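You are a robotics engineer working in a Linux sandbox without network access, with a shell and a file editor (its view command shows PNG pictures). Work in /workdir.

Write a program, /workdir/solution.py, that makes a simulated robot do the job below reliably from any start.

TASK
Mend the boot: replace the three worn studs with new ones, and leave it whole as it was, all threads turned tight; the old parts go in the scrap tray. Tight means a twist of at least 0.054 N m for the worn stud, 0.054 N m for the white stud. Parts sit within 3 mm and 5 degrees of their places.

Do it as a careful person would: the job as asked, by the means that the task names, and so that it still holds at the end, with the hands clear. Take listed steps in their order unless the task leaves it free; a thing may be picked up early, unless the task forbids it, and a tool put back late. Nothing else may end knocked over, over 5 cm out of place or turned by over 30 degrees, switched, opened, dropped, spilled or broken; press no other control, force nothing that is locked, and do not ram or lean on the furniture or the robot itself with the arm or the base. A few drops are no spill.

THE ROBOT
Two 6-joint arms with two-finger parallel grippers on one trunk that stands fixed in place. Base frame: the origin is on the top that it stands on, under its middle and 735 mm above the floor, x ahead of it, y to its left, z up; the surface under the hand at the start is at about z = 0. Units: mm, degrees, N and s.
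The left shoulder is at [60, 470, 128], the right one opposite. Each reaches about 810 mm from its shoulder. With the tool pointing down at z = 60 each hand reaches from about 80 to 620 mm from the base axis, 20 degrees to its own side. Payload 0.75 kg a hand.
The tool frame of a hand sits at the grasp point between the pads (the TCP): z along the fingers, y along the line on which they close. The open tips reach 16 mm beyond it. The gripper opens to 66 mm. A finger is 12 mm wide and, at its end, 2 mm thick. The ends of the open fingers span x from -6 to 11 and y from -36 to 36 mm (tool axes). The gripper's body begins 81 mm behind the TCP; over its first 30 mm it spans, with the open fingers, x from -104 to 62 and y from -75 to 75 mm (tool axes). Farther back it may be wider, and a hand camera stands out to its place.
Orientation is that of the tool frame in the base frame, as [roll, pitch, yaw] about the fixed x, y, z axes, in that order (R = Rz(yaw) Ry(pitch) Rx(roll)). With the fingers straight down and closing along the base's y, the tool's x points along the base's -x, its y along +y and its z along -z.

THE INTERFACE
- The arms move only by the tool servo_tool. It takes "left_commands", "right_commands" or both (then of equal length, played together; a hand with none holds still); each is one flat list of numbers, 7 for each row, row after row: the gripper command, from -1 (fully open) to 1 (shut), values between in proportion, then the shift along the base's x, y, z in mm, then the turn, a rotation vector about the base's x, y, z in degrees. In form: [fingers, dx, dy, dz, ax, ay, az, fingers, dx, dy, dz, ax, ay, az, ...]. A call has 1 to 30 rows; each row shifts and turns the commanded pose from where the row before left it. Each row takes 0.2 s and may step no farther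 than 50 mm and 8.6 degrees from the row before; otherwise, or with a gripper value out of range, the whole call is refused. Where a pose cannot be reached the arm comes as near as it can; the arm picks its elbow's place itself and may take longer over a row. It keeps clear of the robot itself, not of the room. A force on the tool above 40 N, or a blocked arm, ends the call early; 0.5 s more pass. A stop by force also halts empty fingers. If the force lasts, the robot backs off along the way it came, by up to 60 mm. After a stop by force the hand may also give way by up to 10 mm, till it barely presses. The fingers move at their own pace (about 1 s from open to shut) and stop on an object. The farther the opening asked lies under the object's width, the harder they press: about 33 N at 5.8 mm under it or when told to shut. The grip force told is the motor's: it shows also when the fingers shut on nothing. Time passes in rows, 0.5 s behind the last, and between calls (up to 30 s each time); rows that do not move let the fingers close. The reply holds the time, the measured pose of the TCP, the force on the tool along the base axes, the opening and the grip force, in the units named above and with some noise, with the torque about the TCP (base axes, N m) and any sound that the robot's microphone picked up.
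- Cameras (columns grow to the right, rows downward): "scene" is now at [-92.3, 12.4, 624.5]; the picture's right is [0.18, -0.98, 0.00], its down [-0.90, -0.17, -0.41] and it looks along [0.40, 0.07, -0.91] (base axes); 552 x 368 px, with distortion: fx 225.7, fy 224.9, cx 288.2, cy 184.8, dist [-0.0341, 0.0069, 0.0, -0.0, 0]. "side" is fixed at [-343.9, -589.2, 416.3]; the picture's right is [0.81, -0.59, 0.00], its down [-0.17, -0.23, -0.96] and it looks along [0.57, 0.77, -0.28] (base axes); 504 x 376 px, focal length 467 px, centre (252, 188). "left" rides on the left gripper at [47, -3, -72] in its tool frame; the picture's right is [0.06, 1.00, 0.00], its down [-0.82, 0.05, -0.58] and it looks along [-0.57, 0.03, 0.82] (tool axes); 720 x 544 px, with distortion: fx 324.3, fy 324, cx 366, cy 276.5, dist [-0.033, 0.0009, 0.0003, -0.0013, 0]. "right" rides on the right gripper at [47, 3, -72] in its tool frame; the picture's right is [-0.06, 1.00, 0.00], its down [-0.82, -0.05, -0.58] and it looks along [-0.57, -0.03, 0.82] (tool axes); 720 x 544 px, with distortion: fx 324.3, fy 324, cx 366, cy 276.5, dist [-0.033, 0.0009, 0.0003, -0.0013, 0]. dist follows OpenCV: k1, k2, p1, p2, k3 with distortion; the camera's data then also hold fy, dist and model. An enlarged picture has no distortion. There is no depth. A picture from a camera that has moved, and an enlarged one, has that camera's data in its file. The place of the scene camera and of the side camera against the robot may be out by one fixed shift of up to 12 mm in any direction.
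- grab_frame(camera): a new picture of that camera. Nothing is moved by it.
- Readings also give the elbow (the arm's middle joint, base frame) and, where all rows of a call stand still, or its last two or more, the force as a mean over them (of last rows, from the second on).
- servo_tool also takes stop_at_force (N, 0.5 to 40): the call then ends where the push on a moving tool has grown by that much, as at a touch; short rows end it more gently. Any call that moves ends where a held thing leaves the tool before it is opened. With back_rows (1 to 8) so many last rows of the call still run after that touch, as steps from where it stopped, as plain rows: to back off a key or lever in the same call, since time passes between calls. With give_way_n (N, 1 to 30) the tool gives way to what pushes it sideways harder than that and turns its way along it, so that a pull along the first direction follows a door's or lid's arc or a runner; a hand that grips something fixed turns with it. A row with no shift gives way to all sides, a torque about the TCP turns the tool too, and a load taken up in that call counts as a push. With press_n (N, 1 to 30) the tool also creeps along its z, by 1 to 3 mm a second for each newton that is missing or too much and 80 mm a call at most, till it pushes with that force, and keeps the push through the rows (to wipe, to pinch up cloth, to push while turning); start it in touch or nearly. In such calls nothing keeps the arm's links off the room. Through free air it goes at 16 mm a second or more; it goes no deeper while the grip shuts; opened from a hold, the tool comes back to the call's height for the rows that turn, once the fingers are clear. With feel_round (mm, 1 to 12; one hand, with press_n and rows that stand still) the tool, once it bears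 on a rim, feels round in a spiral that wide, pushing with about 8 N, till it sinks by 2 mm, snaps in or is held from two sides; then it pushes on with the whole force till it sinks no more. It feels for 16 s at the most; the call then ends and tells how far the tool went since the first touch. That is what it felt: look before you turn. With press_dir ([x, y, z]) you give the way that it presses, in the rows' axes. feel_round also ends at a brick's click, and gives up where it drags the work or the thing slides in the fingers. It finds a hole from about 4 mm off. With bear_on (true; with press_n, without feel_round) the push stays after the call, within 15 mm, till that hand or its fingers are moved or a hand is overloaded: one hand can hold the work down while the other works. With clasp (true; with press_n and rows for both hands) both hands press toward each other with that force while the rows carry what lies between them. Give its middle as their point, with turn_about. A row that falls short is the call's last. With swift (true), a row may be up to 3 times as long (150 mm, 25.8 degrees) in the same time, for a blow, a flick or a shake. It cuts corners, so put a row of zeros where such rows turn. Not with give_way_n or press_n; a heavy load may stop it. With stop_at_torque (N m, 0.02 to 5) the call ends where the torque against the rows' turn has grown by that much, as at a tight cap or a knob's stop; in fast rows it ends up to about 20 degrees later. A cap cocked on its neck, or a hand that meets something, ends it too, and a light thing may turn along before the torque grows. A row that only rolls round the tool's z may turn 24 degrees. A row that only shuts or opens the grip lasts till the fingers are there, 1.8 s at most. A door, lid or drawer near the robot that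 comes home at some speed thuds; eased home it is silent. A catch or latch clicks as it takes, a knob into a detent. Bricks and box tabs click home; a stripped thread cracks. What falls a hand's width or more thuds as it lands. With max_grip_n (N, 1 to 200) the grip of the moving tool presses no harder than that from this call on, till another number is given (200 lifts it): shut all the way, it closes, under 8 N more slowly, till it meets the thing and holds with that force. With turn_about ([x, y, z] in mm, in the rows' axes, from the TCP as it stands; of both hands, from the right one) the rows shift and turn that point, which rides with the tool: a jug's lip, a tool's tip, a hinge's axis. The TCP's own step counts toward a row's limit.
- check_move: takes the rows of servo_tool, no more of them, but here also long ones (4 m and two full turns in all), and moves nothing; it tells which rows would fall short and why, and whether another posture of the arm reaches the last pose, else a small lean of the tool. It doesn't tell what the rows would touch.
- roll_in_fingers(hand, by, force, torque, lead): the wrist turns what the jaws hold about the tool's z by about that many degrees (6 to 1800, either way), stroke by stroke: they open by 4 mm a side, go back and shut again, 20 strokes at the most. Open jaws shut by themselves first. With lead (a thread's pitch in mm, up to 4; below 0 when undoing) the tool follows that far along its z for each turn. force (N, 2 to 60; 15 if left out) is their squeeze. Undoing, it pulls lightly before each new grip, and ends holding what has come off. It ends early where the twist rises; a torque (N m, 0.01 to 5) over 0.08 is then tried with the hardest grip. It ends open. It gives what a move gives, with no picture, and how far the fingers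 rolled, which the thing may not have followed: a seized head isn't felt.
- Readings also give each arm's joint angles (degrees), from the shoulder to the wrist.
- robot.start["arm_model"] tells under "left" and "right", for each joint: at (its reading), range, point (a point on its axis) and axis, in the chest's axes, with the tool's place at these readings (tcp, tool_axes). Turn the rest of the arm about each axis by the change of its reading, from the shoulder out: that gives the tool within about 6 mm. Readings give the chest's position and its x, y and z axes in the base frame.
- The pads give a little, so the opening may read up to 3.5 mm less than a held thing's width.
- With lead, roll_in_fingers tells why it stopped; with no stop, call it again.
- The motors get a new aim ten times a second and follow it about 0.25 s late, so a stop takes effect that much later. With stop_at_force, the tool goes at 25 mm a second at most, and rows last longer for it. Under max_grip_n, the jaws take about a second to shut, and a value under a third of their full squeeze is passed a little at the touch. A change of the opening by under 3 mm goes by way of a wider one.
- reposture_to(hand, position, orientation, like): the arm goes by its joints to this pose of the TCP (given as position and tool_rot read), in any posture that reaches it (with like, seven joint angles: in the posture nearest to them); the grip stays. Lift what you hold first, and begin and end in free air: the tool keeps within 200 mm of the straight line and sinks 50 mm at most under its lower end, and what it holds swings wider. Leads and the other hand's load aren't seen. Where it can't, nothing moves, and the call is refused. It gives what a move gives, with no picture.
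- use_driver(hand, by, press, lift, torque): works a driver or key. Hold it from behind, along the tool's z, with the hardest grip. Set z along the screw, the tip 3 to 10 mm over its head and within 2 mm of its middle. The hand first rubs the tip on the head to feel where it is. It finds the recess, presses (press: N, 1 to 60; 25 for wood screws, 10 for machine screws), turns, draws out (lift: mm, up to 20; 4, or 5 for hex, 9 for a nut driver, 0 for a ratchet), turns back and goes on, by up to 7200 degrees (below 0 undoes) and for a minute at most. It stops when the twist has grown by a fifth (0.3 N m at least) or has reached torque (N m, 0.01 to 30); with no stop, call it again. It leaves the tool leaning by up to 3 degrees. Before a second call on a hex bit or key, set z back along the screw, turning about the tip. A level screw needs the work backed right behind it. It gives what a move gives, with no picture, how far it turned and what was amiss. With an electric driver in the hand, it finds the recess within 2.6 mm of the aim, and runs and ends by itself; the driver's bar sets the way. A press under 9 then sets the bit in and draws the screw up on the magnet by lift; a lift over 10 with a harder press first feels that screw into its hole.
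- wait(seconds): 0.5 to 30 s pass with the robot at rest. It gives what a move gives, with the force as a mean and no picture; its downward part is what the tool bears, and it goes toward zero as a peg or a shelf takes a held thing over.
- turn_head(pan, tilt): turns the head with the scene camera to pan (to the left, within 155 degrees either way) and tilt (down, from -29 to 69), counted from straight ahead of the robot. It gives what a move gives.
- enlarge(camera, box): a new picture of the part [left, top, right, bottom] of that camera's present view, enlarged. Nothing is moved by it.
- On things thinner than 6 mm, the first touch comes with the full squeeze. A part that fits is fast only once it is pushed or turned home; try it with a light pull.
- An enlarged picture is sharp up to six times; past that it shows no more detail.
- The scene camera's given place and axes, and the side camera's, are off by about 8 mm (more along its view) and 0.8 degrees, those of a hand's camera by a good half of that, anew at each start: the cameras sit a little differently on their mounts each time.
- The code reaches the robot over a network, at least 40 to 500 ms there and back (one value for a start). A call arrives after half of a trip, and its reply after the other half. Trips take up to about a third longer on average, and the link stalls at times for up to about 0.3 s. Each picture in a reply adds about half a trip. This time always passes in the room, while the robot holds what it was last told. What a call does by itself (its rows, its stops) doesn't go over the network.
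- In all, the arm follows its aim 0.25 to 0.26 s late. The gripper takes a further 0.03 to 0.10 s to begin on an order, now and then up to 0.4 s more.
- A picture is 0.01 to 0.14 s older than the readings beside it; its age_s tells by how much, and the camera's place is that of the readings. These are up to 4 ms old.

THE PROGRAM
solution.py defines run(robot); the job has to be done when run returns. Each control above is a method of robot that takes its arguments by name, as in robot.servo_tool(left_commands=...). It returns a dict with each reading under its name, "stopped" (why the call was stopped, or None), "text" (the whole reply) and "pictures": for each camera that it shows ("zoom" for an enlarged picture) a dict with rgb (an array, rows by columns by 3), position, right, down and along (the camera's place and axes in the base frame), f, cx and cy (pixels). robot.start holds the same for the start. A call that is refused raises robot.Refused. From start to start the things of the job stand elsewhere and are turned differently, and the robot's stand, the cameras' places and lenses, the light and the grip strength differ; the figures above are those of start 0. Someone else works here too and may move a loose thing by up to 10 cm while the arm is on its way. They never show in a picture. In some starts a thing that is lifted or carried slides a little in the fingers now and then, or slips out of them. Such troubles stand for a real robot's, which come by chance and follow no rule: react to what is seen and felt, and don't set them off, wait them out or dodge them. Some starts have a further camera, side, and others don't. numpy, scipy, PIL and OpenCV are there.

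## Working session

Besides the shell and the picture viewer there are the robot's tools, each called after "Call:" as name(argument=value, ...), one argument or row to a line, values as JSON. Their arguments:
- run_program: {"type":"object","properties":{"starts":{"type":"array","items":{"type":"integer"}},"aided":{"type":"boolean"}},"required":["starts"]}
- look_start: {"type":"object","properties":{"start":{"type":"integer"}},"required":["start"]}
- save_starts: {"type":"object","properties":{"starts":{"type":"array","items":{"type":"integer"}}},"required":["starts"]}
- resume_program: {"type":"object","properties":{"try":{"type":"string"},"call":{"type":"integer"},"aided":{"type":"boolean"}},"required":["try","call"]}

Start 0 reads:
time: 0.0
left_position: [268.0, 108.3, 296.1]
left_tool_rot: [179.2, -0.4, 179.8]
left_wrist_force: [-0.6, -0.6, 1.2]
left_torque: [0.01, 0.07, -0.02]
left_grip_width: 65.9
left_grip_force: 0.0
left_joint angles: [60.1, 15.0, 0.0, 56.8, 0.0, 109.1, 59.8]
left_elbow: [127.2, 353.0, 402.0]
right_position: [261.0, -122.7, 297.1]
right_tool_rot: [-179.4, -0.3, -179.8]
right_wrist_force: [-0.3, 1.1, -0.4]
right_torque: [-0.04, -0.02, 0.01]
right_grip_width: 65.9
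right_grip_force: 0.0
right_joint angles: [60.0, 11.1, 0.0, 62.3, 0.0, 107.3, 59.7]
right_elbow: [118.0, -369.0, 411.0]
chest position: [0.1, -0.1, 128.1]
chest axes: [[1.0, 0.0, 0.0], [0.0, 1.0, 0.0], [0.0, 0.0, 1.0]]
head pan, tilt: [10.5, 65.9]
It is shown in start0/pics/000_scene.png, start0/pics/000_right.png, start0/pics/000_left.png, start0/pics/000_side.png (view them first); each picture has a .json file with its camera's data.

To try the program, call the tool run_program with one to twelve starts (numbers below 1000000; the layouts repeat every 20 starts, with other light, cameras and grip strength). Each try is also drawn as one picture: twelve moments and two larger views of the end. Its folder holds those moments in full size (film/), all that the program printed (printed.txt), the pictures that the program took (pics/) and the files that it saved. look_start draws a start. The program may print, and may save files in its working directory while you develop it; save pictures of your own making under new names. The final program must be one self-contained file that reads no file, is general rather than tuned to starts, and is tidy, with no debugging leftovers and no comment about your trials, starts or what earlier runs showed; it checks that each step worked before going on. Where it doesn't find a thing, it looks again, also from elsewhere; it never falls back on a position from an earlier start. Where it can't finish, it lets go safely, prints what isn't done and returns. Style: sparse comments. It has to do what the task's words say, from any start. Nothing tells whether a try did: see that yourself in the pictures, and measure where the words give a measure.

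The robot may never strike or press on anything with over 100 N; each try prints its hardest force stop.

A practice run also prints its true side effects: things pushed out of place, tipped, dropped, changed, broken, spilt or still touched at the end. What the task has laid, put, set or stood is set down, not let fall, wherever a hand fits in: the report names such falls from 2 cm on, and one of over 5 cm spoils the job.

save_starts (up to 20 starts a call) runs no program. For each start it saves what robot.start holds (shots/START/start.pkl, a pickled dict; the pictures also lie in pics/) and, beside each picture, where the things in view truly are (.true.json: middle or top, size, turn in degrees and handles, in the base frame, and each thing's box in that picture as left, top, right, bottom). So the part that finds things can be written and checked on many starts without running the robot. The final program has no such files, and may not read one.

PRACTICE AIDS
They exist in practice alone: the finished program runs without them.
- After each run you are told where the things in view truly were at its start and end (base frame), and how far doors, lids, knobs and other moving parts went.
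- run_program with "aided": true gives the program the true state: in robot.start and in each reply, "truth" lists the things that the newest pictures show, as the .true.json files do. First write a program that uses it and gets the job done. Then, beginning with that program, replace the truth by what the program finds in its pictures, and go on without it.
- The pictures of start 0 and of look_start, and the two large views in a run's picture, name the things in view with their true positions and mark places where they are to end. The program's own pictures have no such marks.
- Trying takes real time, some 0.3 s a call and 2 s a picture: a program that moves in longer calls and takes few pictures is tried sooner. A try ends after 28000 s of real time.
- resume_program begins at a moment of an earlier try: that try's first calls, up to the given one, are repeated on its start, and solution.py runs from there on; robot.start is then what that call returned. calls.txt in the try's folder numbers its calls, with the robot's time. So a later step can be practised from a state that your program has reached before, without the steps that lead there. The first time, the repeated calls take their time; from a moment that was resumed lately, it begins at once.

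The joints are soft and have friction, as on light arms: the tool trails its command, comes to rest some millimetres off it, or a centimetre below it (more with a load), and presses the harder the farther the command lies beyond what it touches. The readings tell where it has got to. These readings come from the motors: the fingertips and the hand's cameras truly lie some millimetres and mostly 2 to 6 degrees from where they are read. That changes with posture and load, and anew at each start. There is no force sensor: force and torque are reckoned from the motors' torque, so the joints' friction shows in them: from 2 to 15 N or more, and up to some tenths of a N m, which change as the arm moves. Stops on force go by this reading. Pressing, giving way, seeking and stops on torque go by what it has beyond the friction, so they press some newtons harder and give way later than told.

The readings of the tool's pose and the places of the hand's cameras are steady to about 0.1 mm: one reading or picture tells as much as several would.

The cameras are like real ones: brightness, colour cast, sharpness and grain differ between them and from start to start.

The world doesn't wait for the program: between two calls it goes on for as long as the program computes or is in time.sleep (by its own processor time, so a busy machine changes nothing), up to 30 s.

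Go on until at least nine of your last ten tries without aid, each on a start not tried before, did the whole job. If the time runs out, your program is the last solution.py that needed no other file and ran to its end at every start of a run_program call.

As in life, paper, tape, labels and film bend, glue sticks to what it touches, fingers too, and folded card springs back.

```bash
cd /workdir; ls -laR . | head -50; cat start0/pics/*.json; nproc; python3 -V; pip list 2>/dev/null
```

```text
.:
total 16
drwxr-xr-x  4 agent agent 4096 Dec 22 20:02 .
drwxr-xr-x 22 root  root  4096 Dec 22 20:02 ..
drwxr-xr-x  2 agent agent 4096 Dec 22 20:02 pics
drwxr-xr-x  3 agent agent 4096 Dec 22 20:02 start0

./pics:
total 8
drwxr-xr-x 2 agent agent 4096 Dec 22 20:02 .
drwxr-xr-x 4 agent agent 4096 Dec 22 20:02 ..

./start0:
total 12
drwxr-xr-x 3 agent agent 4096 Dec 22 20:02 .
drwxr-xr-x 4 agent agent 4096 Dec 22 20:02 ..
drwxr-xr-x 2 agent agent 4096 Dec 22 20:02 pics

./start0/pics:
total 1400
drwxr-xr-x 2 agent agent   4096 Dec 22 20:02 .
drwxr-xr-x 3 agent agent   4096 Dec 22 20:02 ..
-rw-r--r-- 1 agent agent    272 Jan  1  1970 000_left.json
-rw-r--r-- 1 agent agent 450357 Jan  1  1970 000_left.png
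-rw-r--r-- 1 agent agent    274 Jan  1  1970 000_right.json
-rw-r--r-- 1 agent agent 395245 Jan  1  1970 000_right.png
-rw-r--r-- 1 agent agent    267 Jan  1  1970 000_scene.json
-rw-r--r-- 1 agent agent 280064 Jan  1  1970 000_scene.png
-rw-r--r-- 1 agent agent    197 Jan  1  1970 000_side.json
-rw-r--r-- 1 agent agent 278104 Jan  1  1970 000_side.png
{"position": [221.6, 104.7, 368.4], "right": [-0.0569, 0.9983, 0.0141], "down": [0.8209, 0.0387, 0.5698], "along": [0.5682, 0.044, -0.8216], "f": 324.3, "cx": 366.0, "cy": 276.5, "fy": 324.0, "dist": [-0.033, 0.0009, 0.0003, -0.0013, 0], "model": "radial", "age_s": 0.029}{"position": [213.5, -118.3, 369.6], "right": [0.0547, 0.9985, -0.0101], "down": [0.8199, -0.0392, 0.5712], "along": [0.57, -0.0395, -0.8208], "f": 324.3, "cx": 366.0, "cy": 276.5, "fy": 324.0, "dist": [-0.033, 0.0009, 0.0003, -0.0013, 0], "model": "radial", "age_s": 0.047}{"position": [-92.3, 12.4, 624.5], "right": [0.1815, -0.9834, 0.0], "down": [-0.8975, -0.1657, -0.4086], "along": [0.4018, 0.0742, -0.9127], "f": 225.7, "cx": 288.2, "cy": 184.8, "fy": 224.9, "dist": [-0.0341, 0.0069, 0.0, -0.0, 0], "model": "radial", "age_s": 0.048}{"position": [-343.9, -589.2, 416.3], "right": [0.8054, -0.5927, 0.0], "down": [-0.1682, -0.2286, -0.9589], "along": [0.5683, 0.7723, -0.2838], "f": 467.1, "cx": 252.0, "cy": 188.0, "age_s": 0.093}2
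Python 3.13.15
```

View /workdir/start0/pics/000_scene.png

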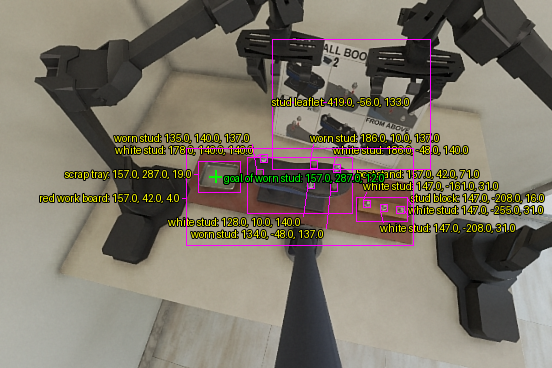

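View /workdir/start0/pics/000_right.png

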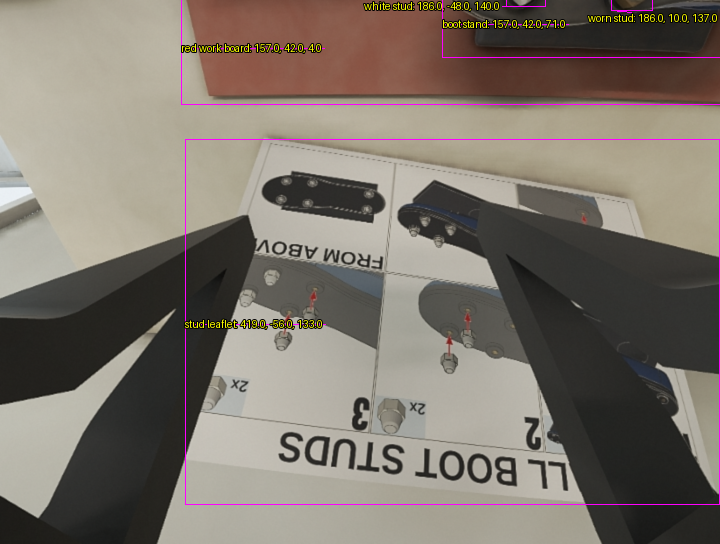

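View /workdir/start0/pics/000_left.png

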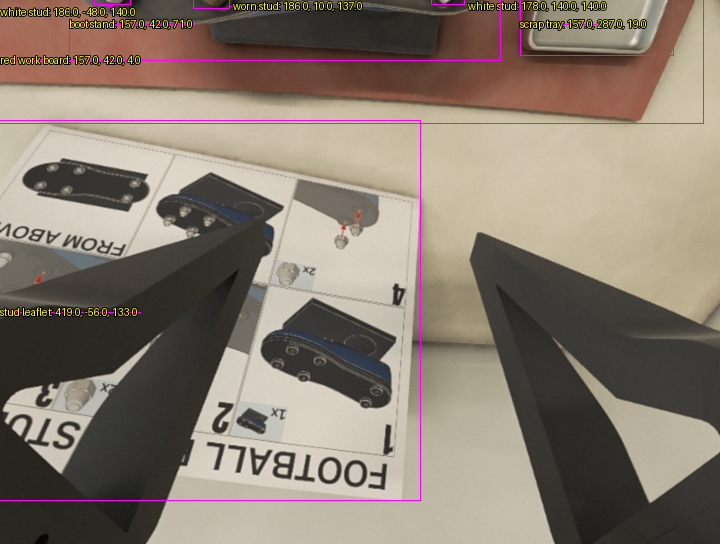

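View /workdir/start0/pics/000_side.png

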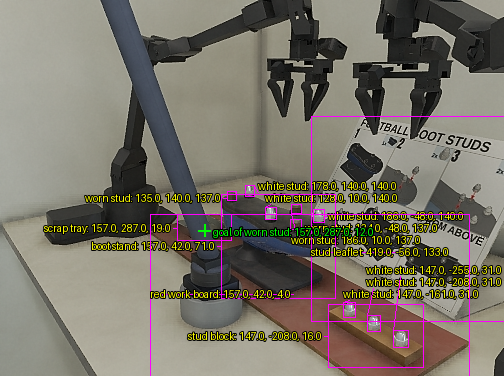

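Call:
save_starts(
  starts=[0,1,2,3,4,5,6,7,8,9,10,11,12,13,14,15,16,17,18,19],
)

```text
shots/0: start.pkl, pics/000_scene.true.json, pics/000_right.true.json, pics/000_left.true.json, pics/000_side.true.json
shots/1: start.pkl, pics/000_scene.true.json, pics/000_right.true.json, pics/000_left.true.json, pics/000_side.true.json
shots/2: start.pkl, pics/000_scene.true.json, pics/000_right.true.json, pics/000_left.true.json, pics/000_side.true.json
shots/3: start.pkl, pics/000_scene.true.json, pics/000_right.true.json, pics/000_left.true.json, pics/000_side.true.json
shots/4: start.pkl, pics/000_scene.true.json, pics/000_right.true.json, pics/000_left.true.json, pics/000_side.true.json
shots/5: start.pkl, pics/000_scene.true.json, pics/000_right.true.json, pics/000_left.true.json, pics/000_side.true.json
shots/6: start.pkl, pics/000_scene.true.json, pics/000_right.true.json, pics/000_left.true.json, pics/000_side.true.json
shots/7: start.pkl, pics/000_scene.true.json, pics/000_right.true.json, pics/000_left.true.json, pics/000_side.true.json
shots/8: start.pkl, pics/000_scene.true.json, pics/000_right.true.json, pics/000_left.true.json, pics/000_side.true.json
shots/9: start.pkl, pics/000_scene.true.json, pics/000_right.true.json, pics/000_left.true.json, pics/000_side.true.json
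shots/10: start.pkl, pics/000_scene.true.json, pics/000_right.true.json, pics/000_left.true.json, pics/000_side.true.json
shots/11: start.pkl, pics/000_scene.true.json, pics/000_right.true.json, pics/000_left.true.json, pics/000_side.true.json
shots/12: start.pkl, pics/000_scene.true.json, pics/000_right.true.json, pics/000_left.true.json, pics/000_side.true.json
shots/13: start.pkl, pics/000_scene.true.json, pics/000_right.true.json, pics/000_left.true.json, pics/000_side.true.json
shots/14: start.pkl, pics/000_scene.true.json, pics/000_right.true.json, pics/000_left.true.json, pics/000_side.true.json
shots/15: start.pkl, pics/000_scene.true.json, pics/000_right.true.json, pics/000_left.true.json, pics/000_side.true.json
shots/16: start.pkl, pics/000_scene.true.json, pics/000_right.true.json, pics/000_left.true.json, pics/000_side.true.json
shots/17: start.pkl, pics/000_scene.true.json, pics/000_right.true.json, pics/000_left.true.json, pics/000_side.true.json
shots/18: start.pkl, pics/000_scene.true.json, pics/000_right.true.json, pics/000_left.true.json, pics/000_side.true.json
shots/19: start.pkl, pics/000_scene.true.json, pics/000_right.true.json, pics/000_left.true.json, pics/000_side.true.json
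```

Call:
look_start(
  start=1,
)

```text
time: 0.0
left_position: [264.5, 115.9, 296.0]
left_tool_rot: [179.2, -0.4, 179.8]
left_wrist_force: [0.4, 0.0, 0.8]
left_torque: [-0.04, -0.01, 0.01]
left_grip_width: 65.9
left_grip_force: 0.0
left_joint angles: [60.0, 13.1, 0.0, 59.7, 0.0, 108.2, 59.7]
left_elbow: [123.1, 360.9, 407.0]
right_position: [262.1, -122.3, 296.4]
right_tool_rot: [-179.2, -0.2, -179.9]
right_wrist_force: [-0.5, -0.1, 0.0]
right_torque: [0.0, -0.01, -0.02]
right_grip_width: 65.9
right_grip_force: 0.1
right_joint angles: [59.9, 11.4, 0.0, 62.0, -0.2, 107.5, 59.7]
right_elbow: [119.0, -368.0, 409.9]
chest position: [0.2, 0.2, 128.1]
chest axes: [[1.0, 0.0, 0.0], [0.0, 1.0, 0.0], [0.0, 0.0, 1.0]]
head pan, tilt: [2.5, 60.9]
pictures: runs/002_start1/pics/000_scene.png, runs/002_start1/pics/000_right.png, runs/002_start1/pics/000_left.png, runs/002_start1/pics/000_side.png
```

```bash
cd /workdir; cat shots/0/pics/000_scene.true.json; echo; python3 -c "
import pickle
d=pickle.load(open('shots/0/start.pkl','rb'))
for k,v in d.items():
    if k=='pictures':
        for c,p in v.items(): print(c,{a:(b.shape if a=='rgb' else b) for a,b in p.items()})
    else: print(k,repr(v))
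"
```

```text
{"time_s": 0.0, "things": [{"name": "white stud", "centre": [147.0, -161.0, 31.0], "size": [16.0, 19.0, 23.0], "yaw": -90.0, "tilt": 0, "foot_top_z": [19.0, 42.0], "box": [363, 200, 370, 207]}, {"name": "white stud", "centre": [186.0, -48.0, 140.0], "size": [16.0, 19.0, 23.0], "yaw": -90.0, "tilt": 0, "foot_top_z": [129.0, 152.0], "box": [333, 164, 340, 172]}, {"name": "white stud", "centre": [128.0, 10.0, 140.0], "size": [16.0, 19.0, 23.0], "yaw": -90.0, "tilt": 0, "foot_top_z": [129.0, 152.0], "box": [307, 180, 314, 188]}, {"name": "white stud", "centre": [147.0, -208.0, 31.0], "size": [16.0, 19.0, 23.0], "yaw": -90.0, "tilt": 0, "foot_top_z": [19.0, 42.0], "box": [380, 204, 387, 211]}, {"name": "white stud", "centre": [147.0, -255.0, 31.0], "size": [16.0, 19.0, 23.0], "yaw": -90.0, "tilt": 0, "foot_top_z": [19.0, 42.0], "box": [396, 206, 404, 213]}, {"name": "white stud", "centre": [178.0, 140.0, 140.0], "size": [16.0, 19.0, 23.0], "yaw": -90.0, "tilt": 0, "foot_top_z": [129.0, 152.0], "box": [260, 154, 267, 162]}, {"name": "worn stud", "centre": [134.0, -48.0, 137.0], "size": [16.0, 19.0, 18.0], "yaw": -90.0, "tilt": 0, "foot_top_z": [129.0, 146.0], "box": [330, 182, 337, 191]}, {"name": "worn stud", "centre": [186.0, 10.0, 137.0], "size": [16.0, 19.0, 18.0], "yaw": -90.0, "tilt": 0, "foot_top_z": [129.0, 146.0], "box": [310, 160, 317, 168]}, {"name": "worn stud", "centre": [135.0, 140.0, 137.0], "size": [16.0, 19.0, 18.0], "yaw": -90.0, "tilt": 0, "foot_top_z": [129.0, 146.0], "box": [256, 169, 263, 177]}, {"name": "scrap tray", "top": [157.0, 287.0, 12.0], "size": [104.0, 79.0], "yaw": -87.0}, {"name": "boot stand", "centre": [157.0, 42.0, 71.0], "size": [275.0, 110.0, 126.0], "yaw": -90.0, "tilt": 0, "foot_top_z": [8.0, 134.0], "box": [247, 157, 352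, 213]}, {"name": "stud leaflet", "centre": [419.0, -56.0, 133.0], "size": [420.0, 193.0, 265.0], "yaw": -99.0, "tilt": 0, "foot_top_z": [0.0, 265.0], "box": [272, 39, 430, 169]}, {"name": "stud block", "centre": [147.0, -208.0, 16.0], "size": [140.0, 40.0, 16.0], "yaw": -90.0, "tilt": 0, "foot_top_z": [8.0, 24.0], "box": [356, 197, 407, 221]}, {"name": "red work board", "centre": [157.0, 42.0, 4.0], "size": [680.0, 190.0, 8.0], "yaw": -90.0, "tilt": 0, "foot_top_z": [0.0, 8.0], "box": [186, 148, 413, 245]}, {"name": "scrap tray", "centre": [157.0, 287.0, 19.0], "size": [110.0, 85.0, 22.0], "yaw": -87.0, "tilt": 0, "foot_top_z": [8.0, 30.0], "box": [198, 161, 240, 192]}]}
stopped None
text 'time: 0.0\nleft_position: [268.0, 108.3, 296.1]\nleft_tool_rot: [179.2, -0.4, 179.8]\nleft_wrist_force: [-0.6, -0.6, 1.2]\nleft_torque: [0.01, 0.07, -0.02]\nleft_grip_width: 65.9\nleft_grip_force: 0.0\nleft_joint angles: [60.1, 15.0, 0.0, 56.8, 0.0, 109.1, 59.8]\nleft_elbow: [127.2, 353.0, 402.0]\nright_position: [261.0, -122.7, 297.1]\nright_tool_rot: [-179.4, -0.3, -179.8]\nright_wrist_force: [-0.3, 1.1, -0.4]\nright_torque: [-0.04, -0.02, 0.01]\nright_grip_width: 65.9\nright_grip_force: 0.0\nright_joint angles: [60.0, 11.1, 0.0, 62.3, 0.0, 107.3, 59.7]\nright_elbow: [118.0, -369.0, 411.0]\nchest position: [0.1, -0.1, 128.1]\nchest axes: [[1.0, 0.0, 0.0], [0.0, 1.0, 0.0], [0.0, 0.0, 1.0]]\nhead pan, tilt: [10.5, 65.9]'
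time 0.0
left_position [268.0, 108.3, 296.1]
left_tool_rot [179.2, -0.4, 179.8]
left_wrist_force [-0.6, -0.6, 1.2]
left_torque [0.01, 0.07, -0.02]
left_grip_width 65.9
left_grip_force 0.0
left_joint angles [60.1, 15.0, 0.0, 56.8, 0.0, 109.1, 59.8]
left_elbow [127.2, 353.0, 402.0]
right_position [261.0, -122.7, 297.1]
right_tool_rot [-179.4, -0.3, -179.8]
right_wrist_force [-0.3, 1.1, -0.4]
right_torque [-0.04, -0.02, 0.01]
right_grip_width 65.9
right_grip_force 0.0
right_joint angles [60.0, 11.1, 0.0, 62.3, 0.0, 107.3, 59.7]
right_elbow [118.0, -369.0, 411.0]
chest position [0.1, -0.1, 128.1]
chest axes [[1.0, 0.0, 0.0], [0.0, 1.0, 0.0], [0.0, 0.0, 1.0]]
head pan, tilt [10.5, 65.9]
scene {'position': array([-92.3,  12.4, 624.5]), 'right': array([ 0.1815, -0.9834,  0.    ]), 'down': array([-0.8975, -0.1657, -0.4086]), 'along': array([ 0.4018,  0.0742, -0.9127]), 'f': 225.7, 'cx': 288.2, 'cy': 184.8, 'fy': 224.9, 'dist': array([-0.0341,  0.0069,  0.    , -0.    ,  0.    ]), 'model': 'radial', 'age_s': 0.048, 'rgb': (368, 552, 3)}
right {'position': array([ 213.5, -118.3,  369.6]), 'right': array([ 0.0547,  0.9985, -0.0101]), 'down': array([ 0.8199, -0.0392,  0.5712]), 'along': array([ 0.57  , -0.0395, -0.8208]), 'f': 324.3, 'cx': 366.0, 'cy': 276.5, 'fy': 324.0, 'dist': array([-0.033 ,  0.0009,  0.0003, -0.0013,  0.    ]), 'model': 'radial', 'age_s': 0.047, 'rgb': (544, 720, 3)}
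left {'position': array([221.6, 104.7, 368.4]), 'right': array([-0.0569,  0.9983,  0.0141]), 'down': array([0.8209, 0.0387, 0.5698]), 'along': array([ 0.5682,  0.044 , -0.8216]), 'f': 324.3, 'cx': 366.0, 'cy': 276.5, 'fy': 324.0, 'dist': array([-0.033 ,  0.0009,  0.0003, -0.0013,  0.    ]), 'model': 'radial', 'age_s': 0.029, 'rgb': (544, 720, 3)}
side {'position': array([-343.9, -589.2,  416.3]), 'right': array([ 0.8054, -0.5927,  0.    ]), 'down': array([-0.1682, -0.2286, -0.9589]), 'along': array([ 0.5683,  0.7723, -0.2838]), 'f': 467.1, 'cx': 252.0, 'cy': 188.0, 'age_s': 0.093, 'rgb': (376, 504, 3)}
arm_model {'left': {'at': [60.11, 15.03, 0.0, 56.78, -0.01, 109.08, 59.83], 'range': [[-175.0, 175.0], [-104.0, 70.0], [0.0, 0.0], [2.0, 178.0], [-175.0, 175.0], [-105.0, 126.0], [-175.0, 175.0]], 'point': [[60.0, 470.0, -48.0], [60.0, 470.0, 0.0], [60.0, 470.0, 0.0], [127.4, 352.7, 274.3], [222.1, 187.9, 336.8], [269.5, 105.6, 368.0], [268.7, 107.0, 263.2]], 'axis': [[0.0, 0.0, -1.0], [0.867, 0.4983, 0.0], [0.0, 0.0, 0.0], [0.867, 0.4983, 0.0], [-0.4734, 0.8237, -0.3121], [0.867, 0.4984, 0.0002], [0.0076, -0.0136, 0.9999]], 'slides': [False, False, False, False, False, False, False], 'tcp': [268.0, 108.3, 168.2], 'tool_axes': [[-1.0, 0.0041, 0.0069], [0.0042, 0.9999, 0.0135], [-0.0068, 0.0136, -0.9999]]}, 'right': {'at': [59.99, 11.08, 0.0, 62.29, -0.02, 107.29, 59.7], 'range': [[-175.0, 175.0], [-104.0, 70.0], [0.0, 0.0], [2.0, 178.0], [-175.0, 175.0], [-105.0, 126.0], [-175.0, 175.0]], 'point': [[60.0, -470.0, -48.0], [60.0, -470.0, 0.0], [60.0, -470.0, 0.0], [118.1, -369.5, 283.0], [213.9, -203.5, 340.2], [261.8, -120.6, 368.9], [261.3, -121.6, 264.1]], 'axis': [[0.0, 0.0, 1.0], [-0.8659, 0.5002, 0.0], [0.0, 0.0, 0.0], [-0.8659, 0.5002, 0.0], [0.4793, 0.8297, 0.2862],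 [-0.8659, 0.5003, -0.0003], [-0.0055, -0.0101, -0.9999]], 'slides': [False, False, False, False, False, False, False], 'tcp': [260.8, -122.6, 169.1], 'tool_axes': [[-1.0, -0.0041, 0.0047], [-0.0041, 0.9999, -0.0101], [-0.0047, -0.0101, -0.9999]]}}
```

```bash
cd /workdir; python3 -c "
from PIL import Image
ims=[Image.open(f'shots/{i}/pics/000_scene.png') for i in range(20)]
print([i.size for i in ims])
W,H=560,380
for k in range(2):
  o=Image.new('RGB',(W*3,H*4))
  for j,im in enumerate(ims[k*10:k*10+10]): o.paste(im,((j%3)*W,(j//3)*H))
  o.save(f'pics/m{k}.png')
"
```

```text
[(552, 368), (552, 368), (552, 368), (552, 368), (552, 368), (552, 368), (552, 368), (552, 368), (552, 368), (552, 368), (552, 368), (552, 368), (552, 368), (552, 368), (552, 368), (552, 368), (552, 368), (552, 368), (552, 368), (552, 368)]
```

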